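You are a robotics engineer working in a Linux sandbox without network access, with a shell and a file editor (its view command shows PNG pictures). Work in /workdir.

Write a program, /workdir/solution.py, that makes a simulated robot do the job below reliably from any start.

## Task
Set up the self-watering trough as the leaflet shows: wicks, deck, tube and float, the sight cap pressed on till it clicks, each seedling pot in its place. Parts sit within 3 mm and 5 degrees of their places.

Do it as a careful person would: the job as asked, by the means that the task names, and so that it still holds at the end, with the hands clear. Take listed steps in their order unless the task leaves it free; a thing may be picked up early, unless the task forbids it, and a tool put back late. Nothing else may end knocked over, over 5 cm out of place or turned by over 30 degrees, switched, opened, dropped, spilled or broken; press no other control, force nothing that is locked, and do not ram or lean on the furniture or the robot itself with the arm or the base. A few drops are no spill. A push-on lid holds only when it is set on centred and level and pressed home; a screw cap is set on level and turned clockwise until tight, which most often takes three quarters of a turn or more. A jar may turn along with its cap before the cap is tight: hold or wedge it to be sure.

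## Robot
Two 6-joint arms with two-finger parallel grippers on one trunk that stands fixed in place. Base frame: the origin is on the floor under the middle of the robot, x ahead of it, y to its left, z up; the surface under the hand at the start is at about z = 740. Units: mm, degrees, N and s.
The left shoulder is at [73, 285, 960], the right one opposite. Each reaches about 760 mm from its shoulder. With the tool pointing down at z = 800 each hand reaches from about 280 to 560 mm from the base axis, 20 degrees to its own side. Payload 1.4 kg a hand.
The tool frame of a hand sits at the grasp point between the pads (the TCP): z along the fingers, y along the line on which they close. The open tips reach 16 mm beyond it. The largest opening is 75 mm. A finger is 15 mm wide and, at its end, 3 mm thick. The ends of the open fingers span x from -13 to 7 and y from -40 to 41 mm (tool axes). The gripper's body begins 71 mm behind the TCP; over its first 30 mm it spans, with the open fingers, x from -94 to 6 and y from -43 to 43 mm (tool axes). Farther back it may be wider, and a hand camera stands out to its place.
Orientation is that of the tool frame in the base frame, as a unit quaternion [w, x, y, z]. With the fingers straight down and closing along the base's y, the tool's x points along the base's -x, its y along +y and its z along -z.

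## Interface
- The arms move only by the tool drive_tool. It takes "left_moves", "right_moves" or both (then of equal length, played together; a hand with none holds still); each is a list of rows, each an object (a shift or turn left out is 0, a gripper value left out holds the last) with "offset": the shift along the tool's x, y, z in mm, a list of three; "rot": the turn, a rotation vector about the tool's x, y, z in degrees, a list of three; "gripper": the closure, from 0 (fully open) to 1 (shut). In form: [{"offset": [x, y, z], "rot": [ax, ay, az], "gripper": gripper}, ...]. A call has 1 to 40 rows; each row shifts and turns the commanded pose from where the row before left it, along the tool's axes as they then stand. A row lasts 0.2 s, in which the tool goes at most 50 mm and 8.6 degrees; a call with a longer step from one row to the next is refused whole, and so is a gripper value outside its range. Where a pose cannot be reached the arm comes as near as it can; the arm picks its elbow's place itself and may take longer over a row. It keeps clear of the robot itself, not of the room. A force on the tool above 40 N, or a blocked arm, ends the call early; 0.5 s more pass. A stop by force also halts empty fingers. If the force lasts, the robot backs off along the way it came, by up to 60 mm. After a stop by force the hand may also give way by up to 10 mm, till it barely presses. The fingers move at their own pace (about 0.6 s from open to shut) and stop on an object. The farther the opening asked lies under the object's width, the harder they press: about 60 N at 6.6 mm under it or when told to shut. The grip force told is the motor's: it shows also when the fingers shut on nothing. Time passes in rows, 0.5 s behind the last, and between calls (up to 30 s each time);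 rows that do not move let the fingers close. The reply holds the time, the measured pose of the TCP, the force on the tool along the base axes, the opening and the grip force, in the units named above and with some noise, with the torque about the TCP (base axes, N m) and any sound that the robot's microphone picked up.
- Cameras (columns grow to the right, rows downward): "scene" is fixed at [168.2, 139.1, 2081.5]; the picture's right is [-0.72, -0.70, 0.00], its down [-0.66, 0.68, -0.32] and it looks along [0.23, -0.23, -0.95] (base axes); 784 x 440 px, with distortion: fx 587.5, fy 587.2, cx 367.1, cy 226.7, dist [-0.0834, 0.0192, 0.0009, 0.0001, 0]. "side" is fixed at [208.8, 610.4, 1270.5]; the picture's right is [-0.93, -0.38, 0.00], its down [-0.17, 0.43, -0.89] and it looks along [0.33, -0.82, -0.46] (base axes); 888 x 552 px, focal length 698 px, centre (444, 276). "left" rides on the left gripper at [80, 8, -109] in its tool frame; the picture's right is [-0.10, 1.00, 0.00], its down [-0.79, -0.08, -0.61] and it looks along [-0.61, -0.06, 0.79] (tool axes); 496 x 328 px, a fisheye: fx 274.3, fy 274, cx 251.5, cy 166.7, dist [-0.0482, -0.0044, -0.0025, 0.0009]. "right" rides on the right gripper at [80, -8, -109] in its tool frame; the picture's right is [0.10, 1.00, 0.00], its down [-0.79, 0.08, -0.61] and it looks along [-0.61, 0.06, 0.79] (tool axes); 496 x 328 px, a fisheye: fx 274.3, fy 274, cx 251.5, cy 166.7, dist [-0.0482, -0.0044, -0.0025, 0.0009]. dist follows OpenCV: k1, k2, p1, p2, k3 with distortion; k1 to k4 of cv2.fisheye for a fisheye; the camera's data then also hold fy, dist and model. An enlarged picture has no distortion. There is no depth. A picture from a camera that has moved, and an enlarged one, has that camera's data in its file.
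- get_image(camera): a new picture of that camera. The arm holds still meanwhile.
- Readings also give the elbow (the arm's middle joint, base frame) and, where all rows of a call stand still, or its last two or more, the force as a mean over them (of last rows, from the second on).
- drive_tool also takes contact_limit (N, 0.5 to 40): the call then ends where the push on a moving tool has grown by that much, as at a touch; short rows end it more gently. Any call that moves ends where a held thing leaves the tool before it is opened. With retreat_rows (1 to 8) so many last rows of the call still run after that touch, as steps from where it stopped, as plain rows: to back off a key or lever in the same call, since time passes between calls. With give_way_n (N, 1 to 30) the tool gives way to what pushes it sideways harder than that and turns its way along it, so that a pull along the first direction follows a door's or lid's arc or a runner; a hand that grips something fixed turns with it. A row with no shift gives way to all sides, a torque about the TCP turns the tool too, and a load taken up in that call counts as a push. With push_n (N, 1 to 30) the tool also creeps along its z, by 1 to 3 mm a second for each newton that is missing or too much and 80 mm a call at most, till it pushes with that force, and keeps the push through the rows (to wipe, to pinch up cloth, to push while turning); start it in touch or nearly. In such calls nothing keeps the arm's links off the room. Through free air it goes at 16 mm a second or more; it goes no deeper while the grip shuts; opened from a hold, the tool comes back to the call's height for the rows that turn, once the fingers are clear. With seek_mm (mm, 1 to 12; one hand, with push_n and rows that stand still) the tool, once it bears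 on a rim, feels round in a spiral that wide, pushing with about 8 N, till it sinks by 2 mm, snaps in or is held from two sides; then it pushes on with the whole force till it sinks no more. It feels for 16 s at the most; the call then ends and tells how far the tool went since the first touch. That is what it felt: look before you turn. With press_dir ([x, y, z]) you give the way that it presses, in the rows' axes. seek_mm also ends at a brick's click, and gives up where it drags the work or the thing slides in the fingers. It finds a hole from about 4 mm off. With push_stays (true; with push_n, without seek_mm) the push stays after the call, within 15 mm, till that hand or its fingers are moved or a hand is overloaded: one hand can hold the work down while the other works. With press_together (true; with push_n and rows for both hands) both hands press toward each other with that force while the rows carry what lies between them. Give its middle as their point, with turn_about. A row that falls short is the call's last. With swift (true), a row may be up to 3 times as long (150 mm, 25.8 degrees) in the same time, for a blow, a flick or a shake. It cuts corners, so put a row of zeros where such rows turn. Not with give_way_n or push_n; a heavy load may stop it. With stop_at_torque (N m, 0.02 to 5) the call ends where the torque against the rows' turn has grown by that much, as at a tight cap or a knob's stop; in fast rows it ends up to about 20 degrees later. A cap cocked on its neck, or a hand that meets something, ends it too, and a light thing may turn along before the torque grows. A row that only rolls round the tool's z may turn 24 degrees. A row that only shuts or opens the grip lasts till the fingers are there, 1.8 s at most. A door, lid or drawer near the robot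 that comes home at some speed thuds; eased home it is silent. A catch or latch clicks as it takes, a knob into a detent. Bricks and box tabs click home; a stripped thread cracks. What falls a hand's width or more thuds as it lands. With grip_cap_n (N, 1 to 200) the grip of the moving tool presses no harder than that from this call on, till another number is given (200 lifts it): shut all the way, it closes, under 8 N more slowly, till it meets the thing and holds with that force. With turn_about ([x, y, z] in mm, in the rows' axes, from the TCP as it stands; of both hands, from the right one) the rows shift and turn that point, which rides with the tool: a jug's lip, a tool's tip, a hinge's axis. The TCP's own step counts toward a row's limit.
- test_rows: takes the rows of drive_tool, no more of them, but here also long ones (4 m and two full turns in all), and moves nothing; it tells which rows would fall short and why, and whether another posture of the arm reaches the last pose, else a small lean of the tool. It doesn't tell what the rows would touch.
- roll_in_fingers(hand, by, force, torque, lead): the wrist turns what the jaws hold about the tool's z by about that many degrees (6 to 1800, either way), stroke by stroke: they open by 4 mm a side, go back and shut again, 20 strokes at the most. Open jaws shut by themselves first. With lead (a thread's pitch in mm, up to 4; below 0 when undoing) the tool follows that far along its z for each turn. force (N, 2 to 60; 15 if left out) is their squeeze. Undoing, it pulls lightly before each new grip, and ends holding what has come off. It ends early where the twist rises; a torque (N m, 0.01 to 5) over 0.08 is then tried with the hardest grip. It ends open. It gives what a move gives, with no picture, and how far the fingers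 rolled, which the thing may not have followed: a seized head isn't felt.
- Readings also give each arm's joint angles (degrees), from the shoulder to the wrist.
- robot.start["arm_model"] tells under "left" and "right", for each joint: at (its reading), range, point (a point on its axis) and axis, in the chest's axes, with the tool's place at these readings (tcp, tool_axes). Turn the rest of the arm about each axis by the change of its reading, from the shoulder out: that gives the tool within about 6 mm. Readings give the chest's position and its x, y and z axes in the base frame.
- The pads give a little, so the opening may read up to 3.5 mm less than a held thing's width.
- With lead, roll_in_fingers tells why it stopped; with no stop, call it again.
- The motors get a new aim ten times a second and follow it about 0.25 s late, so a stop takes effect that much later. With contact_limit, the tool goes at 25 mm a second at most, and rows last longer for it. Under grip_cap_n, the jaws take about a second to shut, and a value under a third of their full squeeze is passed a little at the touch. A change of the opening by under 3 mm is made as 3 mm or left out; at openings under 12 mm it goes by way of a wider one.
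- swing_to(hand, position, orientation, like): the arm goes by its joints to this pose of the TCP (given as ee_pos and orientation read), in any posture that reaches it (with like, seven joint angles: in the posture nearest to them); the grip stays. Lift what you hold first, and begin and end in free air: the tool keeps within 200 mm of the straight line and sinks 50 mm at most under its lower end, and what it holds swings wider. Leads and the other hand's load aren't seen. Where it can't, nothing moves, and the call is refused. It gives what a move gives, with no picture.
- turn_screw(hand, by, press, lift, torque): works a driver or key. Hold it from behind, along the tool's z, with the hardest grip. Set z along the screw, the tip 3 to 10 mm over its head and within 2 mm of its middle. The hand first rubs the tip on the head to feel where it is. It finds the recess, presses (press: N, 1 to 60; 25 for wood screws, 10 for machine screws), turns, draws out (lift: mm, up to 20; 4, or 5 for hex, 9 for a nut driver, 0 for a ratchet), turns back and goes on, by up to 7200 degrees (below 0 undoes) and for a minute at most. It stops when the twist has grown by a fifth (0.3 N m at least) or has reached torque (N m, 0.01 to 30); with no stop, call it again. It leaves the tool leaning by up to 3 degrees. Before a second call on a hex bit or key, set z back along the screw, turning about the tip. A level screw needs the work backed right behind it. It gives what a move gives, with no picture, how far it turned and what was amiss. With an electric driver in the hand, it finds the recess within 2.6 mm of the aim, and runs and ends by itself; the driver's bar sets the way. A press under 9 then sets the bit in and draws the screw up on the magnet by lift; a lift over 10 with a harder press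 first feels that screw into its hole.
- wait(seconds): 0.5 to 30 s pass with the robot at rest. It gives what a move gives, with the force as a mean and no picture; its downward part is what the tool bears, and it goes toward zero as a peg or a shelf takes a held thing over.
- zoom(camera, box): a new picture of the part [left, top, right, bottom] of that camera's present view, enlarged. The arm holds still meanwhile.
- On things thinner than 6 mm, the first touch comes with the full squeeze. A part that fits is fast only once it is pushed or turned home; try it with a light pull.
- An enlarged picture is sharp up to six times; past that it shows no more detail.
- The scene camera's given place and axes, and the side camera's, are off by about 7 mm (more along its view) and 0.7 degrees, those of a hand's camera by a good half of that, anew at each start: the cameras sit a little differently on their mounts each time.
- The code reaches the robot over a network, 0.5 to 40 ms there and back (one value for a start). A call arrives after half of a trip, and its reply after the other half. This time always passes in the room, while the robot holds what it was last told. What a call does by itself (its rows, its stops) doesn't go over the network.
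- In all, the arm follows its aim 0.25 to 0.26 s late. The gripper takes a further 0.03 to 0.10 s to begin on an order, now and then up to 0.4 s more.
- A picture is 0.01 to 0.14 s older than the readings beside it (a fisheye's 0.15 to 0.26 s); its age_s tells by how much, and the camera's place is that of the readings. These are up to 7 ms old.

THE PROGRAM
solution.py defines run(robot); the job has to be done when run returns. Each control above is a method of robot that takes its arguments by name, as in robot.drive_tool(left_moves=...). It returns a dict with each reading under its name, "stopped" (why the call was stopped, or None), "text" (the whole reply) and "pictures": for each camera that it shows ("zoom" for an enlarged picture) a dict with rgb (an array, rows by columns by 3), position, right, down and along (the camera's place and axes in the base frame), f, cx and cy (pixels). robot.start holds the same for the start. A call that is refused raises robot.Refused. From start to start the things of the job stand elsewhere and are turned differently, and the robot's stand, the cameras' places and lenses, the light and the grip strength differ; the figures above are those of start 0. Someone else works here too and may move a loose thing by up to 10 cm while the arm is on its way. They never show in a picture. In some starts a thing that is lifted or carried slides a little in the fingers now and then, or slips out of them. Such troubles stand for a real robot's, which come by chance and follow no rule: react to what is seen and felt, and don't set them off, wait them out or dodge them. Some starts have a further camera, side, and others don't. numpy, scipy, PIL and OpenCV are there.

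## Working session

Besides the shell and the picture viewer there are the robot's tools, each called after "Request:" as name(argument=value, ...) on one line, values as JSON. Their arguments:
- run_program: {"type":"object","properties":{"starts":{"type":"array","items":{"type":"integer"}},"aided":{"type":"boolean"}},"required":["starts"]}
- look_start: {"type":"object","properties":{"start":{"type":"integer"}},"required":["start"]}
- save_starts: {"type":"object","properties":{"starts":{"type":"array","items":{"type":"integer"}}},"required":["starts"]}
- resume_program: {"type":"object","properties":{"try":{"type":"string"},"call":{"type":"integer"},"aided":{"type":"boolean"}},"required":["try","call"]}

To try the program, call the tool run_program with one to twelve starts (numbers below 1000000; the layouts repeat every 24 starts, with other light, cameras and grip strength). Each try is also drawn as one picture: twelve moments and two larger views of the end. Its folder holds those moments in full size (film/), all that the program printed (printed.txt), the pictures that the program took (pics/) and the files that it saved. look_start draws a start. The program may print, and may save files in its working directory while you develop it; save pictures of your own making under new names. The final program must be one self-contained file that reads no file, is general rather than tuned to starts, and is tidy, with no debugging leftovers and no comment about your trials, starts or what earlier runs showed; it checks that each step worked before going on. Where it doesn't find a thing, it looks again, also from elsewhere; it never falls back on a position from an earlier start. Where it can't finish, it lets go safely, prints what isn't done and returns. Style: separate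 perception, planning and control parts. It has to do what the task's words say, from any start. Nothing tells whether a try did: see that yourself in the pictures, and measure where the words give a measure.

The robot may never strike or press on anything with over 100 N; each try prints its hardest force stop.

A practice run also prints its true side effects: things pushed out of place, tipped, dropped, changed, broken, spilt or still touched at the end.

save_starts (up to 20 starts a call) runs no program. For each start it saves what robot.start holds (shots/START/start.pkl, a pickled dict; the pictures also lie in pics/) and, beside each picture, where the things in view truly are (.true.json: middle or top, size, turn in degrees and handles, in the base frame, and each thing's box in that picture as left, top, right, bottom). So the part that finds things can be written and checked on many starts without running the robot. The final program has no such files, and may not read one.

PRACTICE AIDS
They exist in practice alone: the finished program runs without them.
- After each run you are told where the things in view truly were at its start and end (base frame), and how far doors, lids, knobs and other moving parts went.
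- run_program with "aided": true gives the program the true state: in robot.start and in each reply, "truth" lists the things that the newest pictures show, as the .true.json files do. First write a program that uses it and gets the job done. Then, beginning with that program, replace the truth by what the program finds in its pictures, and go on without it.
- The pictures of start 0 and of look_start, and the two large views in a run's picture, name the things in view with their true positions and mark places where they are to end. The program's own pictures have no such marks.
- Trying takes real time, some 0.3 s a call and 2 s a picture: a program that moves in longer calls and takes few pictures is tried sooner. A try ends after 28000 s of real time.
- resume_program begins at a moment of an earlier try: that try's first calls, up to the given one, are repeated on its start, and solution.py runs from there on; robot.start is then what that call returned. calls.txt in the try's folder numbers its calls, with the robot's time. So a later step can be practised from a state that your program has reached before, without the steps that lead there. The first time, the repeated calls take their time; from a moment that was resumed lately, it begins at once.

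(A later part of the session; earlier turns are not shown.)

```bash
cd /workdir && cat src/c_edges.py src/d_belief.py
```

```text
# ======================================================================================
# Perception: fitting a shape's edges to a picture
# ======================================================================================

class View:
    """An enlarged (pinhole) picture and the pose of its camera as the robot tells it."""

    def __init__(self, picture):
        self.rgb = np.asarray(picture["rgb"])
        self.f, self.centre = picture["f"], np.array([picture["cx"], picture["cy"]]) - 0.5
        self.told = camera_pose(picture)
        self.size = np.array(self.rgb.shape[1::-1])
        self.log = np.log(self.rgb.astype(np.float32) + 20)
        self._slopes = {}

    def project(self, X):
        return self.centre + self.f * X[..., :2] / np.maximum(X[..., 2:], 1.0)

    def rays(self, pixels):
        pixels = np.asarray(pixels, float)
        return np.concatenate([(pixels - self.centre) / self.f, np.ones(pixels.shape[:-1] + (1,))], -1)

    def holds(self, pixels, border=3):
        return ((pixels >= border) & (pixels <= self.size - 1 - border)).all(-1)

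    def slopes(self, blur):
        """Gradients of the log colours, scaled so that a step gives its height."""
        if blur not in self._slopes:
            soft = cv2.GaussianBlur(self.log, (0, 0), blur)
            gain = np.sqrt(2 * np.pi * (blur ** 2 + 0.8)) / 8
            self._slopes[blur] = [cv2.Sobel(soft, -1, dx, 1 - dx, scale=gain) for dx in (1, 0)]
        return self._slopes[blur]

    def response(self, pixels, normals, cues, blur):
        """The strength of the expected edge at the pixels; the last axes run over the edge samples."""
        at = np.ascontiguousarray(pixels, np.float32).reshape(-1, len(normals), 2)
        gx, gy = (cv2.remap(g, at, None, cv2.INTER_LINEAR) for g in self.slopes(blur))
        n, cues = normals.astype(np.float32), cues.astype(np.float32)
        across = gx * n[:, :1] + gy * n[:, 1:]
        along = gy * n[:, :1] - gx * n[:, 1:]
        signed = np.einsum("mnc,nc->mn", across, cues) - 0.6 * np.abs(np.einsum("mnc,nc->mn", along, cues))
        free = ~cues.any(1)
        if free.any():
            power = [np.sqrt(np.einsum("mnc,mnc->mn", g[:, free], g[:, free]) / 3) for g in (across, along)]
            signed[:, free] = power[0] - 0.8 * power[1]
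        return signed


def camera_pose(picture):
    axes = np.array([picture[k] for k in ("right", "down", "along")], float).T
    return frame(Rotation.from_matrix(axes).as_matrix(), picture["position"])


class Samples:
    """The visible edge samples of a shape at the pose T (in the camera's frame)."""

    def __init__(self, view, shape, T, screens):
        eye = inv(T)[:3, 3]
        rows = shape.edges_from(eye)
        X = apply(T, rows[:, :3])
        keep = (X[:, 2] > 20) & view.holds(view.project(X))
        keep[keep] = ~shape.hides(rows[keep, :3], eye, -0.25)
        unscreened = keep.sum()
        for other, pose, grow in screens:
            back = inv(pose)
            keep[keep] = ~other.hides(apply(back, X[keep]), back[:3, 3], grow)
        self.seen = keep.sum() / max(unscreened, 1)
        rows, X = rows[keep], X[keep]
        pixels = view.project(X)
        tangent = view.project(X + 0.1 * rows[:, 3:6] @ T[:3, :3].T) - pixels
        normals = unit(tangent[:, ::-1] * (1, -1))
        inside = ((view.project(X + 0.1 * unit(rows[:, 6:9]) @ T[:3, :3].T) - pixels) * normals).sum(1)
        scale = 0.1 * view.f / X[:, 2]
        clear = (np.abs(inside) > 0.12 * scale) & (np.linalg.norm(tangent, axis=1) > 0.1 * scale)
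        self.points, self.cues, self.pixels = rows[clear, :3], rows[clear, 9:], pixels[clear]
        self.normals = (normals * np.sign(inside)[:, None])[clear]
        X = X[clear]
        self.scale = view.f / X[:, 2]
        moves = [np.broadcast_to(a, X.shape) for a in T[:3, :3].T]
        moves += [np.cross(a, X - T[:3, 3]) for a in T[:3, :3].T]
        moves = np.stack(moves, -1)
        self.jacobian = (moves[:, :2] - (X[:, :2] / X[:, 2:])[:, :, None] * moves[:, 2:]) * self.scale[:, None, None]

    def __len__(self):
        return len(self.points)


class Fit:
    """A shape's pose in a picture: the twist from `pose` that the edges ask for is inv(info) @ pull."""

    def __init__(self, pose, info, pull, samples, found, score):
        self.pose, self.info, self.pull = pose, info, pull
        self.count, self.seen = len(samples), samples.seen      # edge samples, and the share that nothing screens
        self.found, self.score = found, score                   # the share that lies on edges, and how well

    def blurred(self, covariance):
        """The same fit, trusted no further than this covariance."""
        soften = np.linalg.inv(np.eye(6) + self.info @ covariance)
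        self.info, self.pull = soften @ self.info, soften @ self.pull
        return self

    def surprise(self, T, covariance):
        """The squared distance, in standard deviations, from an expected pose."""
        pull = self.info @ twist_between(T, self.pose) + self.pull
        step = np.linalg.solve(np.eye(6) + self.info @ covariance, pull)
        return step @ covariance @ step


def saturate(response):
    return response / (np.abs(response) + 0.15)


def search_poses(view, shape, T, root, screens, rng):
    """Annealed random search round T; `root` is the square root of the twist's covariance."""
    samples = Samples(view, shape, T, screens)
    if len(samples) < 8:
        return []
    some = rng.permutation(len(samples))[:140]
    points, normals, cues = samples.points[some], samples.normals[some], samples.cues[some]
    spread = np.sqrt(np.mean(np.sum((samples.jacobian[some] @ root) ** 2, axis=(1, 2))))
    if spread < 1.5:
        return []
    extent = np.linalg.norm(samples.pixels.std(0))
    _, gains, axes = np.linalg.svd((samples.jacobian[some] @ root).reshape(-1, 6), full_matrices=False)
    gains = gains / np.sqrt(len(some))
    blurs = [b for b in (12, 8, 5, 3, 2) if b <= max(2, min(spread / 1.5, extent / 4))]
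    z = rng.standard_normal((int(np.clip(60 * (spread / blurs[0]) ** 2, 1000, 6000)), 6)) * 1.3
    z[0] = 0
    for blur in blurs[:1] + blurs + [2]:
        d = z @ root.T
        local = points @ Rotation.from_rotvec(d[:, 3:]).as_matrix().transpose(0, 2, 1) + d[:, None, :3]
        score = saturate(view.response(view.project(apply(T, local)), normals, cues, blur)).mean(1)
        order = np.argsort(0.004 * (z ** 2).sum(1) - score)
        best = z[order[:40]]
        jitter = np.minimum(0.5, 0.7 * blur / np.maximum(gains, 1e-6))
        z = np.vstack([best, np.repeat(best, 20, 0) + (rng.standard_normal((800, 6)) * jitter) @ axes])
    chosen = []
    for candidate in best:
        if all(np.linalg.norm(gains * (axes @ (candidate - c))) > 2.0 for c in chosen):
            chosen.append(candidate)
    return [twisted(T, root @ c) for c in chosen[:3]]


def edge_offsets(view, samples, reach):
    """For each sample the offset (px) along its normal to the likeliest edge, and that edge's strength."""
    steps = np.arange(-reach, reach + 0.25, 0.5)
    at = samples.pixels + steps[:, None, None] * samples.normals
    tangents = samples.normals[:, ::-1] * (1, -1)
    profile = sum(view.response(at + s * tangents, samples.normals, samples.cues, 0.8) for s in (-1.5, 0, 1.5)) / 3
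    peak = np.zeros(profile.shape, bool)
    peak[1:-1] = (profile[1:-1] >= profile[:-2]) & (profile[1:-1] > profile[2:])
    worth = np.where(peak, profile, 0) * np.exp(-1.5 * (steps / reach) ** 2)[:, None]
    k, n = np.clip(worth.argmax(0), 1, len(steps) - 2), np.arange(len(samples))
    before, top, after = profile[k - 1, n], profile[k, n], profile[k + 1, n]
    fraction = np.clip((after - before) / np.maximum(2 * (2 * top - before - after), 1e-6), -0.5, 0.5)
    return steps[k] + 0.5 * fraction, np.where(peak[k, n], np.maximum(top, 0), 0)


def refine_pose(view, shape, T, prior, prior_info, screens):
    """Robust least squares on the edges, from the pose T on. Edges of one cue share an unknown bias."""
    for reach in (6, 4, 3, 3):
        samples = Samples(view, shape, T, screens)
        if len(samples) < 8:
            return None
        offsets, strength = edge_offsets(view, samples, reach)
        group = np.unique(samples.cues @ (1, 2, 4), return_inverse=True)[1]
        A = np.c_[np.einsum("ni,nik->nk", samples.normals, samples.jacobian), np.eye(group.max() + 1)[group]]
        noise = np.hypot(0.35, 0.12 * samples.scale)
        trust = np.clip((strength - 0.03) / 0.08, 0, 1)
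        known = np.eye(A.shape[1]) / (0.8 * noise.mean()) ** 2
        known[:6, :6] = prior_info
        back, d = np.r_[twist_between(T, prior), np.zeros(A.shape[1] - 6)], np.zeros(A.shape[1])
        for width in (reach / 1.5, reach / 2.5, reach / 3.5, reach / 3.5):
            weight = trust / noise ** 2 / (1 + ((offsets - A @ d) / np.maximum(width, 1.5 * noise)) ** 2) ** 2
            weight *= min(1.0, 40 / len(samples))
            info = A.T @ (A * weight[:, None])
            d = np.linalg.solve(info + known, A.T @ (weight * offsets) + known @ back)
        T, left = twisted(T, d[:6]), offsets - A @ d
    close = np.exp(-0.5 * (left / (2 * noise)) ** 2)
    found = float(np.mean((np.abs(left) < 2.5 * noise) & (trust > 0.4)))
    back = twist_between(T, prior)
    score = float(np.mean(close * saturate(strength))) - 0.002 * back @ prior_info @ back
    info = info[:6, :6] - info[:6, 6:] @ np.linalg.solve((info + known)[6:, 6:], info[6:, :6])
    return Fit(T, info, A[:, :6].T @ (weight * left), samples, found, score)


def fit_shape(view, shape, T, covariance, screens=()):
    """The best fit of a shape that is expected at T (camera frame) with this covariance of its twist."""
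    covariance = covariance + np.diag([1e-4] * 3 + [1e-8] * 3)
    root, prior_info = np.linalg.cholesky(covariance), np.linalg.inv(covariance)
    starts = [T] + search_poses(view, shape, T, root, screens, np.random.default_rng(0))
    fits = [refine_pose(view, shape, start, T, prior_info, screens) for start in starts]
    return max((f for f in fits if f), key=lambda f: f.score, default=None)


# ======================================================================================
# Perception: one joint estimate of where the parts, the cameras and the hands truly are
# ======================================================================================

class Belief:
    """The covariance of all estimated frames, as in an extended Kalman filter."""

    def __init__(self):
        self.P = np.zeros((0, 0))
        self.nodes = []

    def add(self, node, covariance):
        n = len(self.P)
        node.at = slice(n, n + len(covariance))
        self.P = np.pad(self.P, (0, len(covariance)))
        self.P[node.at, node.at] = covariance
        self.nodes.append(node)

    def relation(self, viewer, node):
        """The node's pose in the viewer's frame, and how its twist depends on the state."""
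        T = inv(viewer.pose) @ node.pose
        return T, node.jacobian() - adjoint(inv(T)) @ viewer.jacobian()

    def expect(self, viewer, node):
        T, G = self.relation(viewer, node)
        return T, G @ self.P @ G.T

    def update(self, viewer, node, fit):
        total = np.zeros(len(self.P))
        for _ in range(3):
            T, G = self.relation(viewer, node)
            gain = self.P @ G.T @ np.linalg.inv(np.eye(6) + fit.info @ G @ self.P @ G.T)
            step = gain @ (fit.info @ (twist_between(T, fit.pose) + G @ total) + fit.pull) - total
            total += step
            for other in self.nodes:
                other.correct(step[other.at])
        self.P -= gain @ fit.info @ G @ self.P
        self.P = (self.P + self.P.T) / 2


class Node:
    """An uncertain frame that rides on its parent (None: the base frame)."""

    def __init__(self, belief, parent, local, covariance):
        self.belief, self.parent, self.local = belief, parent, local
        belief.add(self, covariance)

    @property
    def pose(self):
        return self.parent.pose @ self.local if self.parent else self.local

    def jacobian(self):
        J = adjoint(inv(self.local)) @ self.parent.jacobian() if self.parent else np.zeros((6, len(self.belief.P)))
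        J[:, self.at] = np.eye(6)
        return J

    def correct(self, step):
        self.local = twisted(self.local, step)

    def put(self, parent, local, covariance):
        """Start the estimate afresh."""
        self.parent, self.local = parent, local
        self.belief.P[self.at, :] = self.belief.P[:, self.at] = 0
        self.doubt(covariance)

    def doubt(self, covariance):
        self.belief.P[self.at, self.at] += covariance


class ToolNode:
    """A hand's true tool frame: the readings plus a lasting offset and a changing play in each joint."""

    OFFSET = np.array([1.2, 1.5, 1.5, 2.0, 2.0, 2.0])
    PLAY = np.array([0.2, 0.15, 0.2, 0.4, 0.4, 0.5])

    def __init__(self, belief, arm, told, q):
        self.belief, self.arm, self.told, self.q = belief, arm, told, q
        self.state = np.zeros(12)
        belief.add(self, np.diag(np.r_[self.OFFSET, self.PLAY] ** 2))

    @property
    def error(self):
        return self.state[:6] + self.state[6:]

    @property
    def pose(self):
        return self.told @ inv(self.arm.pose(self.q)) @ self.arm.pose(self.q + self.error)

    def jacobian(self):
        J = np.zeros((6, len(self.belief.P)))
        J[:, self.at] = np.tile(self.arm.jacobian(self.q + self.error), 2)
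        return J

    def correct(self, step):
        self.state += step

    def moved(self, told, q):
        travel = np.abs(q - self.q)
        keep = np.r_[np.ones(6), np.exp(-(travel + 0.1 * travel.max() + 0.05) / 1.5)]
        drift = np.minimum(travel.max(), 30) / 30 * (0.25 * self.PLAY) ** 2
        P = self.belief.P
        P[self.at, :] *= keep[:, None]
        P[:, self.at] *= keep
        P[self.at, self.at] += np.diag(np.r_[drift, (1 - keep[6:] ** 2) * self.PLAY ** 2])
        self.state *= keep
        self.told, self.q = told, q
        self.arm.limits = self.arm.read_limits + self.error

    def told_for(self, pose):
        """What the readings will be when the tool truly is at this pose."""
        q = self.arm.solve(pose)[0]
        return pose @ inv(self.arm.pose(q)) @ self.arm.pose(q - self.error)


class Camera(Node):
    """A camera, with the lens of its plain picture for aiming enlarged ones."""

    def __init__(self, robot, name, belief, tool=None):
        self.robot, self.name, self.lens = robot, name, robot.start["pictures"][name]
        self.size = np.array(np.shape(self.lens["rgb"])[1::-1])
        self.mount = inv(tool.told) @ camera_pose(self.lens) if tool else camera_pose(self.lens)
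        spread = variances((3, 3, 5.5), 0.3) if tool else variances((7, 7, 12), 0.7)
        super().__init__(belief, tool, self.mount, spread)

    def lens_pixels(self, X):
        """Where points (camera frame) lie in the plain picture."""
        k, r = self.lens.get("dist", np.zeros(4)), np.maximum(np.hypot(X[:, 0], X[:, 1]), 1e-9)
        a = np.arctan2(r, X[:, 2]) if self.lens.get("model") == "fisheye" else r / X[:, 2]
        a = a * (1 + k[0] * a ** 2 + k[1] * a ** 4)
        return self.lens["f"] * X[:, :2] * (a / r)[:, None] + (self.lens["cx"], self.lens["cy"])

    def zoom(self, low, high):
        low = np.clip(low, 0, self.size - 40)
        high = np.clip(high, low + 40, self.size)
        reply = self.robot.zoom(camera=self.name, box=[int(v) for v in (*low, *high)])
        view = View(reply["pictures"]["zoom"])
        if self.parent:
            self.parent.told = view.told @ inv(self.mount)
        return view

    def look_at(self, points, margin):
        """An enlarged picture of these points (base frame) and `margin` mm round them."""
        X = apply(inv(self.pose), points)
        X = np.vstack([X + margin * np.array(d) for d in ((1, 0, 0), (-1, 0, 0), (0, 1, 0), (0, -1, 0))])
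        X[:, 2] = np.maximum(X[:, 2], np.abs(X[:, :2]).max(1) / 1.3)
        pixels = self.lens_pixels(X)
        return self.zoom(pixels.min(0), pixels.max(0))
```

```bash
cd /workdir && cat src/e_survey.py
```

```text
# ======================================================================================
# Perception: finding things on the table
# ======================================================================================

PIXEL = 1.2                                   # mm on the table for a pixel of the plan view
CORNER, EXTENT = np.array([100.0, 820.0]), np.array([860.0, 1640.0])     # its nearest left corner, and its size


def plan_view(views):
    """Joins pictures from one place into the view of a camera there that looks straight down."""
    eye = views[0].told[:3, 3]
    f, size = (eye[2] - TABLE) / PIXEL, tuple((EXTENT / PIXEL).astype(int))
    centre = (eye[:2] - CORNER) * (1, -1) / PIXEL
    axes = np.diag([1.0, -1.0, -1.0])
    total, weight = np.zeros((*size[::-1], 3), np.float32), np.full((*size[::-1], 1), 1e-9, np.float32)
    for view in views:
        lens = np.array([[view.f, 0, view.centre[0]], [0, view.f, view.centre[1]], [0, 0, 1]])
        H = lens @ view.told[:3, :3].T @ axes @ np.array([[1, 0, -centre[0]], [0, 1, -centre[1]], [0, 0, f]])
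        inside = cv2.distanceTransform(np.pad(np.ones(view.size[::-1] - 2, np.uint8), 1), cv2.DIST_L1, 3)
        image, inside = (cv2.warpPerspective(a.astype(np.float32), H, size, flags=cv2.INTER_LINEAR | cv2.WARP_INVERSE_MAP)
                         for a in (view.rgb, inside))
        shared = (inside > 2) & (weight[..., 0] > 4)
        if shared.sum() > 500:
            image *= (total[shared] / weight[shared]).mean(0) / image[shared].mean(0)
        total += image * inside[..., None] ** 2
        weight += inside[..., None] ** 2
    rgb = np.clip(total / weight, 0, 255).astype(np.uint8)
    return View(dict(rgb=rgb, f=f, cx=centre[0] + 0.5, cy=centre[1] + 0.5, position=eye, right=axes[0], down=axes[1], along=axes[2]))


def disc(radius):
    return cv2.getStructuringElement(cv2.MORPH_ELLIPSE, (2 * int(radius / PIXEL) + 1,) * 2)


def main_patch(mask):
    """The largest connected patch of a plan view's mask in front of the robot."""
    count, labels = cv2.connectedComponents(mask.astype(np.uint8), connectivity=4)
    middle = labels[len(labels) // 6:-len(labels) // 6, int(230 / PIXEL):int(600 / PIXEL)]
    return labels == 1 + np.bincount(middle.ravel(), minlength=count + 2)[1:].argmax()


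def lookup(image, pixels):
    x, y = np.moveaxis(np.rint(pixels).astype(int), -1, 0)
    return image[np.clip(y, 0, image.shape[0] - 1), np.clip(x, 0, image.shape[1] - 1)]


def resting_poses(kind, lying):
    """The ways that a part can rest on the table over the origin."""
    if not kind.round:
        turns = {LEAFLET: (224, 320), BLOCK: (0, 180)}.get(kind, (0, 360))
        return frame(about(2, np.arange(*turns, 4)), TABLE * UP)
    if not lying:
        return frame(None, TABLE * UP)[None]
    turns = about(2, np.arange(0, 180 if kind.reversible else 360, 6)) @ about(1, 90)
    return frame(turns, (TABLE + kind.radius) * UP - turns[..., 2] * kind.height / 2)


def sweep(view, eye, shape, poses, spots, plausible, blur):
    """Scores a shape's edges for every pose moved to every spot; gives the best (score, pose) of each neighbourhood.

    `plausible` gives, for a pose, the spots that are worth scoring and a head start for each. `eye` is the camera's pose.
    """
    found, back = [], inv(eye)
    for pose in poses:
        worth, bonus = plausible(pose, spots)
        cells = (worth[:, :2] // 160) @ (100, 1)
        for cell in np.unique(cells):
            here = worth[cells == cell]
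            middle = here.mean(0)
            T = back @ shifted(pose, middle)
            samples = Samples(view, shape, T, ())
            if len(samples) < 8:
                continue
            some = np.linspace(0, len(samples) - 1, min(len(samples), 70)).astype(int)
            pixels = view.project(apply(T, samples.points[some]) + ((here - middle) @ eye[:3, :3])[:, None])
            scores = saturate(view.response(pixels, samples.normals[some], samples.cues[some], blur)).mean(1)
            scores += bonus[cells == cell]
            for _ in range(4):
                best = scores.argmax()
                found.append((scores[best], shifted(pose, here[best])))
                scores[np.linalg.norm(here - here[best], axis=1) < 15] = -1
    return sorted(found, key=lambda item: -item[0])


def distinct(rough, kind, tries, count):
    """The best `count` poses of a sweep that differ from each other, with up to `tries` of them at one place."""
    poses, tried = [], np.zeros((0, 2, 3))
    for _, pose in rough:
        marks = apply(pose, [UP * kind.height / 2, kind.corners()[0]])
        apart = np.linalg.norm(tried - marks, axis=2)
        if (apart[:, 0] < 25).sum() < tries and (apart[:, 1] > 10).all():
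            poses, tried = poses + [pose], np.vstack([tried, marks[None]])
            if len(poses) == count:
                break
    return poses


def spots_round(point, within, step):
    """A grid at height 0 round a point, as far as the table may extend."""
    spots = np.stack(np.meshgrid(np.arange(170, 860, step), np.arange(-760, 760, step), 0.0), -1).reshape(-1, 3)
    return spots[np.linalg.norm(spots[:, :2] - point[:2], axis=1) < within]


def opened(mask, radius):
    return cv2.morphologyEx(mask.astype(np.uint8), cv2.MORPH_OPEN, disc(radius)) > 0


class Survey:
    """Finds parts in a plan view, one after the other; what is left over is clutter."""

    def __init__(self, view, eye):
        self.view, self.eye = view, eye
        gx, gy = view.slopes(1.2)
        self.plain = opened((np.sqrt((gx ** 2 + gy ** 2).mean(2)) < 0.085) & (view.rgb.max(2) > 0), 5)
        self.bare = main_patch(self.plain)
        self.unexplained = ~self.bare & (view.rgb.max(2) > 0)
        self.shaded = np.zeros(self.bare.shape, bool)
        self.known = []

    def pixels(self, points):
        return self.view.project(apply(inv(self.eye), points))

    def silhouette(self, kind, pose, margin):
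        mask = np.zeros(self.bare.shape, np.uint8)
        cv2.fillConvexPoly(mask, cv2.convexHull(np.rint(self.pixels(apply(pose, kind.corners()))).astype(np.int32)), 1)
        return cv2.dilate(mask, disc(margin)) > 0

    def explain(self, kind, pose):
        self.known.append((kind.shape, inv(self.eye) @ pose, 0.5))
        self.unexplained &= ~self.silhouette(kind, pose, 4)
        self.shaded |= self.silhouette(kind, pose, 22)

    def overlook(self, points, radius):
        """Leaves out what lies behind a thick line through the points, such as an arm."""
        mask = np.zeros(self.bare.shape, np.uint8)
        width = 2 * radius * self.view.f / apply(inv(self.eye), points)[:, 2].min()
        cv2.polylines(mask, [np.rint(self.pixels(points)).astype(np.int32)], False, 1, int(width))
        self.unexplained &= mask == 0

    def _plausible(self, kind, mask, pose, spots):
        """A part lies where the mask is, with mostly free table round it."""
        def share(points):
            return lookup(mask, self.pixels(points + spots[:, None])).mean(1)
        if kind.round:
            inside = apply(pose, np.outer((0.1, 0.3, 0.6, 0.9), UP * kind.steps[0][1]))
            outside, least, most = ring_points(kind.radius + 35, 0, n=12) + inside.mean(0), 0.2 if kind is CAP else 0.4, 0.55
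        else:
            x, y, a, b, _ = kind.slabs[0]
            rim = np.array([(i, j, 0) for i in (-1, -0.5, 0, 0.5, 1) for j in (-1, 1)] + [(-1, 0, 0), (1, 0, 0)])
            inside, outside = (apply(pose, rim * (a, b, 0) + np.sign(rim) * margin + (x, y, 0)) for margin in (-3, 25))
            least, most = 0.65, 0.75
            spots = spots[share(inside[4:6]) > 0]
        spots = spots[share(inside) > least]
        spots = spots[share(outside) < most]
        return spots, (0.1 if kind.round else 0.4) * (share(inside) - share(outside))

    def fit(self, kind, pose, covariance):
        return fit_shape(self.view, kind.far_shape, inv(self.eye) @ pose, covariance, self.known)

    def candidates(self, kind, poses, near, within):
        """Fits of the part's shape within some distance of a point."""
        mask = opened(self.unexplained, 2) if kind.round else self.unexplained
        step, tries = (1.5, 6) if kind is CAP else (2.0, 2) if kind.round else (5.0, 3)
        spots = spots_round(near, within, step)
        small = opened(mask & ~opened(mask, kind.radius + 25), 2) if kind.round else mask
        spots = spots[lookup(cv2.dilate(small.astype(np.uint8), disc(9)), self.pixels(spots + TABLE * UP)) > 0]
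        rough = sweep(self.view, self.eye, kind.far_shape, poses, spots,
                      lambda *a: self._plausible(kind, mask, *a), 1.5 if kind.round else 3)
        fits = [self.fit(kind, pose, level_variances(pose, (step, step, 8), (0.6, 0.6, 4)))
                for pose in distinct(rough, kind, tries, tries * (8 if kind.round else 3))]
        fits = sorted((f for f in fits if f and f.seen > 0.4), key=lambda f: -f.score)
        for pose in [kind.turned_round(self.eye @ f.pose) for f in fits[:2] if kind.two_ended]:
            fits.append(self.fit(kind, pose, level_variances(pose, (6, 6, 4) if kind.round else 2, (0.6, 0.6, 3))))
        return [f for f in fits if f]


class Clutter:
    """The things that the survey left unexplained, as heaps that are the higher the wider they are."""

    CELL = 6.0

    def __init__(self, survey):
        self.origin = np.array([CORNER[0], CORNER[1] - EXTENT[1], TABLE])
        spots = self.origin + self.CELL * np.moveaxis(np.indices((*(EXTENT / self.CELL).astype(int), 1)), 0, -1)[:, :, 0]
        pixels = survey.pixels(spots)
        free = main_patch(survey.plain | survey.shaded)
        self.table = lookup(free, pixels)
        front = np.median(ndimage.binary_erosion(self.table, iterations=2).argmax(0)) + 2
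        heaps = lookup(opened(~free & survey.unexplained, 6), pixels)
        heaps[:int(front)] = self.table[:int(front)] = False
        self.front = self.origin[0] + self.CELL * front
        heaps[-1] = True
        height = np.where(heaps, np.minimum(80 + 1.5 * self.CELL * ndimage.distance_transform_edt(heaps), 300), -1)
        self.field = self.CELL * ndimage.distance_transform_edt(self.CELL * np.arange(60) > height[..., None]).astype(np.float32)

    def _cells(self, points):
        return np.clip(np.rint((points - self.origin) / self.CELL).astype(int), 0, np.array(self.field.shape) - 1)

    def distance(self, points):
        return self.field[tuple(self._cells(points).T)]

    def on_table(self, points):
        return self.table[tuple(np.moveaxis(self._cells(points), -1, 0)[:2])]


class Thing(Node):
    """One part. Its state is "lost", "loose", "held" or "seated"."""

    def __init__(self, belief, kind):
        super().__init__(belief, None, np.eye(4), variances(1, 1))
        self.kind, self.state, self.place = kind, "lost", None
        self.refuted = []          # places where it seemed to be, but wasn't
        self.sighted = self.rechecked = False      # a hand has seen it where it is; a hand has missed it once
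        self.concealed = False                     # the scene camera doesn't show it

    @property
    def middle(self):
        return apply(self.pose, self.kind.shape.centre)

    @property
    def corners(self):
        return apply(self.pose, self.kind.corners())

    @property
    def top(self):
        return max(prism[-1] for prism in self.kind.prisms(self.pose))

    @property
    def lying(self):
        return self.pose[2, 2] < 0.7

    def rest(self, pose, shift, turn):
        """Sets the part down on the table, to within `shift` mm and `turn` degrees."""
        lean = 2.0 if self.kind is FLOAT or pose[2, 2] < 0.7 else 0.25
        self.put(None, pose, level_variances(pose, (shift, shift, 0.4 + lean / 2), (lean, lean, turn)))
        self.state, self.concealed = "loose", False

    def lose(self):
        """Keeps the last known pose only as a place to begin the search."""
        self.put(None, self.pose, variances(1, 1))
        self.state = "lost"

    def refute(self):
        if not self.sighted:
            self.refuted.append(self.middle)
        self.lose()

    def refutations(self, pose):
        """How often the part was expected at about this pose, and wasn't there."""
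        return sum(np.linalg.norm(apply(pose, self.kind.shape.centre) - place) < 25 for place in self.refuted)

    def grip(self, tool, grasp):
        """Hands the part over to a tool whose pads have centred and squared it."""
        T = inv(tool.pose) @ self.pose
        pads = frame(None, Grasp.PAD)
        width, centre = grasp.pose[:3, 1], apply(grasp.pose, Grasp.PAD)
        across = T[:3, :3] @ width
        if self.kind.round and abs(width[2]) < 0.5:
            square = turn_onto(T[:3, 2], T[:3, 2] * (1, 0, 1))
        else:
            square = turn_onto(across, (0, np.sign(across[1]), 0))
        T = pads @ frame(square) @ inv(pads) @ T
        self.state = "held"
        self.put(tool, shifted(T, -apply(T, centre) * (0, 1, 0)), variances(0.25, 0.4))
        self.doubt(self.shake() / 4)

    def seat(self, seat):
        self.put(seat.guide, seat.local, variances((0.8, 0.8, 0.6), 1.0 if self.kind.round else 0.3))
        self.state, self.place = "seated", seat

    def shake(self):
        """How the part may have moved unnoticed, as the covariance of its twist."""
        if self.state == "held":
            A = adjoint(inv(self.local) @ frame(None, Grasp.PAD))
            return A @ variances((2, 0.3, 2), (1, 4, 1)) @ A.T
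        if self.state == "seated":
            return variances((0.7, 0.7, 1.5), 1.2 if self.kind.round else 0.5)
        lean = 1.0 if self.kind is FLOAT or self.lying else 0.1
        return level_variances(self.pose, (2.5, 2.5, 0.1), (lean, lean, 4 if self.kind.round else 1))

    def in_full_view(self, camera, view):
        X = apply(inv(camera.pose), self.corners)
        return bool(view.holds(view.project(X)).all() and (X[:, 2] > 20).all())


class Bench:
    """All that is known of the things on the table."""

    SURE = {TROUGH: 0.3, LEAFLET: 0.35, BLOCK: 0.4, DECK: 0.45, CAP: 0.2, TUBE: 0.36, WICK: 0.42, FLOAT: 0.36}

    def __init__(self):
        self.belief = Belief()
        kinds = [TROUGH, LEAFLET, DECK, BLOCK, FLOAT, *POTS.values(), TUBE, WICK, WICK, WICK, CAP]
        self.things = [Thing(self.belief, kind) for kind in kinds]
        self.trough, self.leaflet, self.deck, self.block, self.float, *pots, self.tube = self.things[:9]
        self.pots, self.wicks, self.cap = dict(zip(POTS, pots)), self.things[9:12], self.things[12]
        self.clutter = None

    @property
    def landmark(self):
        """What best shows where the trough is."""
        return self.deck if self.deck.state == "seated" else self.trough

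    def either_way(self, thing):
        """Whether the thing's ends may be mistaken; a trough with parts in it can't have turned round unnoticed."""
        filled = thing is self.trough and any(t.state == "seated" for t in self.things)
        return thing.kind.two_ended and not filled

    def standing(self, without=()):
        return [t for t in self.things if t.state in ("loose", "seated") and t not in without]

    def neighbours(self, point, within):
        """The loose things round a point, the largest first."""
        near = [t for t in self.standing([self.leaflet])
                if t.state == "loose" and np.linalg.norm(t.middle - point) < within + t.kind.radius]
        return sorted(near, key=lambda t: -t.kind.radius)

    def hidden_share(self, points, eye, without):
        """The share of the points that other things hide from an eye."""
        hidden = [t.kind.screen.hides(apply(inv(t.pose), points), apply(inv(t.pose), eye), 1.0) for t in self.standing(without)]
        return np.any(hidden, axis=0).mean()

    def perches(self, kind, point, within):
        """Spots round a point, with their heights over the table, on which a part may have come to rest."""
        spots = spots_round(point, within, 3.0 if kind.round else 6.0)
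        if self.trough.state == "lost":
            return spots
        near = np.abs(apply(inv(self.trough.pose), spots)[:, :2]) < np.array([132, 37]) + (0 if kind.round else 90)
        over = spots[near.all(1)]
        return np.vstack([spots] + [over + level * UP for level in (FLOOR + 3, 30, LEDGE + PLATE)])

    def survey(self, viewer, view, arms):
        """Brings all things up to date from a plan view; `arms` are the joints' places of the arms in it."""
        survey = Survey(view, viewer.pose)
        for points in arms:
            survey.overlook(points, 70)
        for thing in self.standing():
            if thing.state == "loose" and not thing.concealed and not self._confirm(survey, viewer, thing):
                thing.lose()
        for thing in self.things:
            if thing.state == "lost":
                self._search(survey, viewer, thing)
            if thing.state in ("loose", "seated") and (thing.state == "loose" or self.trough.state == "loose"):
                survey.explain(thing.kind, thing.pose)
        return survey

    def _confirm(self, survey, viewer, thing):
        """Whether the thing still is where it was."""
        thing.doubt(level_variances(thing.pose, (1, 1, 0), (0, 0, 0.5)))
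        T, covariance = self.belief.expect(viewer, thing)
        screens = [(t.kind.shape, inv(viewer.pose) @ t.pose, 1.0) for t in self.standing([thing])]
        fit = fit_shape(survey.view, thing.kind.far_shape, T, covariance + variances(1, 0.5), screens)
        return bool(fit) and (fit.score > 0.85 * self.SURE.get(thing.kind, 0.27) or fit.seen < 0.25)

    def _search(self, survey, viewer, thing):
        kind, least = thing.kind, self.SURE.get(thing.kind, 0.27)
        if kind is not TROUGH and self.trough.state == "lost":
            return
        near, within = (np.array([500.0, 0, 0]), 900) if kind is TROUGH else (self.trough.middle, 620)
        if kind is LEAFLET:
            near, within = near + (290, 0, 0), 300
        attempts = [lambda: self._in_block(survey)] if kind is FLOAT and self.block.state == "loose" else []
        for lying in ((True, False) if kind is CAP else (False, True) if kind.round else (False,)):
            attempts.append(lambda lying=lying: survey.candidates(kind, resting_poses(kind, lying), near, within))
        for attempt in attempts:
            poses = [(fit.score - 0.1 * (np.linalg.norm((survey.eye @ fit.pose)[:2, 3] - near[:2]) / 620) ** 2, fit)
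                     for fit in attempt() if fit and fit.score > least and not thing.refutations(survey.eye @ fit.pose)
                     and (kind is not TROUGH or self.either_way(thing) or (survey.eye @ fit.pose)[:3, 0] @ thing.pose[:3, 0] > 0)]
            if poses:
                return self._adopt(survey, viewer, thing, max(poses, key=lambda p: p[0])[1])

    def _in_block(self, survey):
        """Fits of the float in the block's holes."""
        poses = [self.block.pose @ frame(None, (x, 0, 5)) for x in (-43, 43)]
        return [fit_shape(survey.view, FLOAT.shape, inv(survey.eye) @ pose, variances((2, 2, 1), (2, 2, 0.1)),
                          [(BLOCK.shape, inv(survey.eye) @ self.block.pose, -3)]) for pose in poses]

    def _adopt(self, survey, viewer, thing, fit):
        pose, kind = survey.eye @ fit.pose, thing.kind
        if kind.round and pose[2, 2] < 0.7:
            pose = frame(turn_onto(pose[:3, 2], pose[:3, 2] * (1, 1, 0)) @ pose[:3, :3], (*pose[:2, 3], TABLE + kind.radius))
        else:
            in_block = kind is FLOAT and self.block.state == "loose" and np.linalg.norm(pose[:2, 3] - self.block.middle[:2]) < 55
            pose = flat_pose(*pose[:2, 3], TABLE + 5 * in_block, heading(pose[:3, 0]))
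        thing.rest(pose, 30, 10)
        thing.sighted = False
        self.belief.update(viewer, thing, fit.blurred(variances((0.7, 0.7, 3), (3, 3, 0.7))))
        survey.eye = viewer.pose
```

```bash
cd /workdir && cat src/e_teyes.py src/h_hand.py
```

```text
# ======================================================================================
# Perception: asking the cameras
# ======================================================================================

class Eyes:
    """Takes pictures and brings the bench up to date from them."""

    def __init__(self, robot, bench, hands):
        self.bench, self.belief, self.hands = bench, bench.belief, hands
        self.scene = Camera(robot, "scene", Belief())
        self.overhead = self.last_survey = None

    def survey(self):
        """Looks over the whole table with the scene camera, in tiles that are fine enough for the small parts."""
        n = int(np.clip(np.ceil((self.scene.pose[2, 3] - TABLE) / self.scene.lens["f"] / 1.3), 2, 4))
        tile = self.scene.size / n
        view = plan_view([self.scene.zoom(tile * corner - tile / 30, tile * corner + tile * 31 / 30)
                          for corner in itertools.product(range(n), repeat=2)])
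        self.overhead = self.overhead or Node(self.belief, None, view.told, variances((7, 7, 12), 0.7))
        self.last_survey = self.bench.survey(self.overhead, view, [hand.outline() for hand in self.hands])
        self.map_clutter()

    def map_clutter(self):
        self.last_survey.eye = self.overhead.pose
        self.bench.clutter = Clutter(self.last_survey)

    def find_fingers(self, hand):
        """Measures where the hand's camera sits from the outline of the empty fingers."""
        view = hand.camera.look_at(apply(hand.pose, [(0, 0, 12), (-10, 0, -40)]), hand.gap / 2 + 14)
        fit = fit_shape(view, finger_outline(hand.gap), *self.belief.expect(hand.camera, hand.tool))
        if fit and fit.found > 0.6:
            self.belief.update(hand.camera, hand.tool, fit)
        return bool(fit) and fit.found > 0.6

    def picture(self, hand, things, margin):
        """A picture that shows the things whole."""
        return hand.camera.look_at(np.vstack([t.corners for t in things]), margin)

    def screens(self, hand, thing):
        """What may hide the thing from the hand's camera."""
        back, others = inv(hand.camera.pose), [t for t in self.bench.things if t.state != "lost" and t is not thing]
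        doubt = [0.6 + 2 * np.sqrt(np.trace(self.belief.expect(thing, t)[1][:3, :3]) / 3) for t in others]
        return [(hand_shape(round(hand.gap * 2) / 2), back @ hand.pose, 0.8)] + [
            (t.kind.screen, back @ t.pose, min(grow, 3)) for t, grow in zip(others, doubt)
            if np.linalg.norm(t.middle - thing.middle) < 220 + t.kind.radius]

    def measure(self, hand, view, thing):
        """Fits the thing in a picture. True: found; False: it isn't there; None: too little of it is in sight."""
        screens = self.screens(hand, thing)
        T, covariance = self.belief.expect(hand.camera, thing)
        if len(Samples(view, thing.kind.shape, T, screens)) < 14:
            return None
        best = moved = None
        for share, enough in ((0.05, 0.75), (1, 0.6), (12, 1)):
            shaken = share * thing.shake()
            fit = fit_shape(view, thing.kind.shape, T, 1.5 * covariance + shaken, screens)
            if fit and fit.count >= 14 and (not best or fit.score > best.score + 0.04):
                best, moved = fit.blurred(variances(0.08, 0.08)), shaken
            if best and best.found >= enough:
                break
        surprising = best and best.surprise(T, covariance) > 20
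        if not best or best.found < thing.kind.evidence + 0.1 * surprising:
            return False
        if surprising:
            thing.doubt(moved + (thing.state == "loose") * level_variances(thing.pose, (40, 40, 0), (0, 0, 10)))
        self.belief.update(hand.camera, thing, best)
        return True

    def check_ends(self, hand, view, thing):
        """Turns the thing's estimate round if the picture shows it the other way round."""
        screens, back = self.screens(hand, thing), inv(hand.camera.pose)
        covariance = 1.5 * self.belief.expect(hand.camera, thing)[1] + thing.shake()
        poses = thing.pose, thing.kind.turned_round(thing.pose)
        fits = [fit_shape(view, thing.kind.shape, back @ pose, covariance, screens) for pose in poses]
        if fits[1] and fits[1].score > (fits[0].score if fits[0] else 0) + 0.03:
            thing.rest(poses[1], 6, 3)

    def search(self, hand, thing, point, within, guesses=()):
        """Looks for a lost thing at some guessed poses, and lying or standing anywhere round a point."""
        kind, view = thing.kind, hand.camera.look_at(ring_points(within + 20, 0, n=8) + point, 15)
        for other in self.bench.neighbours(point, within):
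            self.measure(hand, view, self.bench.landmark if other is self.bench.trough else other)
        eye = hand.camera.pose
        screens = [(hand_shape(FULL_GAP), inv(eye) @ hand.pose, 0.8)] + [
            (t.kind.screen, inv(eye) @ t.pose, 1.5) for t in self.bench.standing()]
        poses = list(guesses)
        for lying in (False, True)[:1 + kind.round]:
            rough = sweep(view, eye, kind.shape, resting_poses(kind, lying), self.bench.perches(kind, point, within),
                          lambda pose, spots: (spots, np.zeros(len(spots))), 3)
            poses += distinct(rough, kind, 3, 9)
        poses += [kind.turned_round(pose) for pose in poses if kind.two_ended]
        poses = [pose for pose in poses if kind is not TROUGH or self.bench.either_way(thing) or pose[:3, 0] @ thing.pose[:3, 0] > 0]
        fits = [fit_shape(view, kind.shape, inv(eye) @ pose, level_variances(pose, (4, 4, 10), (8, 8, 4)), screens) for pose in poses]
        twins = [t.middle for t in self.bench.standing() if t.kind is kind or {t.kind, kind} == {WICK, FLOAT}]
        fits = [f for f in fits if f and f.count >= 25 and f.found > 0.65 and f.score > 0.3 and thing.refutations(eye @ f.pose) < 2
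                and all(np.linalg.norm((apply(eye @ f.pose, kind.shape.centre) - p)[:2]) > 11 for p in twins)]
        if fits:
            fit = max(fits, key=lambda f: f.score + 0.1 * f.seen)
            thing.put(None, eye @ fit.pose, variances(8, 10))
            thing.state, thing.sighted, thing.concealed = "loose", False, True
            self.belief.update(hand.camera, thing, fit.blurred(variances(1, 1)))
            self.last_survey.explain(kind, thing.pose)
            self.map_clutter()
        return bool(fits)


# ======================================================================================
# Control: one hand
# ======================================================================================

ROW_UNITS = np.array([1, 1, 1, DEG, DEG, DEG])


class Lead:
    """Learns by how much each joint must be led: by an offset, and by its friction in the way that it turns."""

    FRICTION = np.array([0.1, 0.43, 0.15, 0.15, 0.2, 0.15])
    SCATTER = np.array([0.09, 0.14, 0.25, 0.22, 0.1, 0.1])

    def __init__(self):
        self.state = np.c_[np.zeros(6), self.FRICTION]
        self.P = np.zeros((6, 2, 2))
        self.doubt(0.4, 0.3)

    def doubt(self, offset, friction=0.0):
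        self.P[:, 0, 0] += offset ** 2
        self.P[:, 1, 1] += (friction * self.FRICTION) ** 2

    def angles(self, ways):
        return self.state[:, 0] + ways * self.state[:, 1]

    def learn(self, ways, short, travel):
        """Takes in by how much the joints fell short after turning these ways (from -1 to 1)."""
        self.doubt(0.025 + 0.008 * travel + np.abs(short).max() ** 2 / 6, min(0.02 + 0.005 * travel, 0.2))
        A = np.c_[np.ones(6), ways]
        spread = np.einsum("jab,jb->ja", self.P, A)
        gain = spread / ((spread * A).sum(1) + self.SCATTER ** 2)[:, None]
        self.state += gain * short[:, None]
        self.state[:, 1] = np.clip(self.state[:, 1], 0.3 * self.FRICTION, 3 * self.FRICTION)
        self.P -= gain[:, :, None] * spread[:, None]


class Hand:
    """Drives one arm to true poses, keeping track of the pose that its motors aim at."""

    def __init__(self, robot, side, belief):
        self.robot, self.side = robot, side
        self.arm = Arm(robot.start["arm_model"][side], np.array(robot.start["chest position"]))
        self.reply = robot.start
        self.tool = ToolNode(belief, self.arm, *self._readings())
        self.camera = Camera(robot, side, belief, self.tool)
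        self.aim, self.lead, self.load = self.tool.told, Lead(), np.zeros(3)
        self.held = self.held_gap = None
        self.clicks, self.registered = 0, False
        self.parked = np.array([80 * np.sign(self.arm.base[1]), -5, 95, 75, 0, 0])

    def _readings(self):
        w, x, y, z = self.reply[self.side + "_orientation"]
        told = frame(Rotation.from_quat([x, y, z, w]).as_matrix(), self.reply[self.side + "_ee_pos"])
        return told, self.arm.angles(self.reply[self.side + "_joint angles"])

    @property
    def pose(self):
        return self.tool.pose

    @property
    def joints(self):
        return self.tool.q + self.tool.error

    def outline(self):
        """The arm as a line of points."""
        pose, points, _ = self.arm.chain(self.joints)
        return np.vstack([points[:5], pose[:3, 3]])

    @property
    def gap(self):
        return self.reply[self.side + "_finger_gap"]

    @property
    def force(self):
        return np.array(self.reply[self.side + "_force"])

    def send(self, aims, gap=None, **options):
        """Leads the motors' aim through the poses, in rows that are rounded as the robot rounds them.

        Tells whether the calls ran to their end.
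        """
        rows = []
        for aim in aims:
            start, d = self.aim, twist_between(self.aim, aim)
            n = int(max(np.linalg.norm(d[:3]) / 48, np.linalg.norm(d[3:]) / (8 * DEG))) + 1
            for i in range(1, n + 1):
                row = np.round(twist_between(self.aim, blend(start, aim, i / n)) / ROW_UNITS, 1)
                rows.append({"offset": row[:3].tolist(), "rot": row[3:].tolist()})
                self.aim = twisted(self.aim, row * ROW_UNITS)
        if gap is not None:
            rows[0]["gripper"] = float(np.clip(1 - gap / FULL_GAP, 0, 1))
        for i in range(0, len(rows), 40):
            self.reply = self.robot.drive_tool(**{self.side + "_moves": rows[i:i + 40]}, **options)
            self.tool.moved(*self._readings())
            self.clicks += bool(re.search(r"heard:.*(snap|click)", self.reply["text"]))
            if self.reply["stopped"]:
                self.aim, self.lead = self.tool.told, Lead()
                return False
        return True

    def drive(self, path, gap=None, touching=False, **options):
        """Follows joint angles, one set a row, as the motors are to read them; tells whether the arm got near their end."""
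        q, self.load = np.vstack([self.arm.solve(self.tool.told)[0], path]), np.zeros(3)
        rows = np.r_[1:len(q), len(q) - 1]
        ways = np.clip((q[np.minimum(rows + 2, len(q) - 1)] - q[np.maximum(rows - 3, 0)]) / 0.2, -1, 1)
        if not self.send(self.arm.pose(q[rows] + self.lead.angles(ways)), gap, **options):
            return False
        if touching:
            return True
        if np.linalg.norm(twist_between(self.arm.pose(q[-1]), self.tool.told)[:3]) > 25:
            self.aim, self.lead = self.tool.told, Lead()
            return False
        self.lead.learn(ways[-1], q[-1] - self.arm.solve(self.tool.told)[0], np.abs(q[-1] - q[0]).max())
        return True

    def follow(self, joint_path, step=35, gap=None):
        """Travels along true joint angles at `step` mm a row."""
        q = np.vstack([self.joints, joint_path])
        moves = np.linalg.norm(np.diff(self.arm.pose(q)[:, :3, 3], axis=0), axis=1)
        along = np.r_[0, np.cumsum(np.maximum(moves / step, np.abs(np.diff(q, axis=0)).max(1) / 6.5) + 1e-6)]
        at = np.linspace(0, along[-1], int(along[-1]) + 2)[1:]
        return self.drive(np.array([np.interp(at, along, column) for column in q.T]).T - self.tool.error, gap)

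    def go(self, *poses, step=12, **options):
        """Moves in straight lines through true poses nearby at `step` mm a row."""
        path = [self.tool.told]
        for start, goal in ((path[-1], self.tool.told_for(pose)) for pose in poses):
            d = twist_between(start, goal)
            n = int(max(np.linalg.norm(d[:3]) / step, np.linalg.norm(d[3:]) / (4 * DEG))) + 1
            path += [blend(start, goal, i / n) for i in range(1, n + 1)]
        return self.drive(self.arm.solve(np.array(path[1:]))[0], **options)

    def settle(self, pose, within=1.0, tries=3, point=(0, 0, 0)):
        """Goes to the pose and corrects until a point of the tool is centred; its height counts less."""
        for _ in range(tries):
            miss = (apply(pose, point) - apply(self.pose, point)) * (1, 1, 0.4)
            if np.linalg.norm(miss) < within and np.linalg.norm(twist_between(self.pose, pose)[3:]) < max(within, 0.8) * DEG:
                break
            if not self.go(pose):
                return False
        return True

    def bear(self, stages, point):
        """Passes through stages (true pose, force), leading the soft joints so that a point of the tool exerts that force."""
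        path, pose, force = [], self.pose, self.load
        for next_pose, next_force in stages:
            d = twist_between(pose, next_pose)
            n = int(max(np.linalg.norm(d[:3]) / 2, np.linalg.norm(d[3:]) / (1.5 * DEG), np.linalg.norm(next_force - force) / 2.1, 2)) + 1
            for s in np.arange(1, n + 1) / n:
                T = blend(pose, next_pose, s)
                f = T[:3, :3].T @ (force + s * (next_force - force))
                torques = self.arm.jacobian(self.arm.solve(T)[0]).T @ np.r_[f, np.cross(point, f)] / DEG
                path.append(self.arm.solve(self.tool.told_for(T))[0] + torques / self.arm.STIFFNESS)
            pose, force = next_pose, next_force
        self.load = force * self.drive(np.array(path), touching=True)

    def open(self, gap):
        self.send([self.aim], gap)

    def close(self, force):
        self.send([self.aim], 0, grip_cap_n=force)
```

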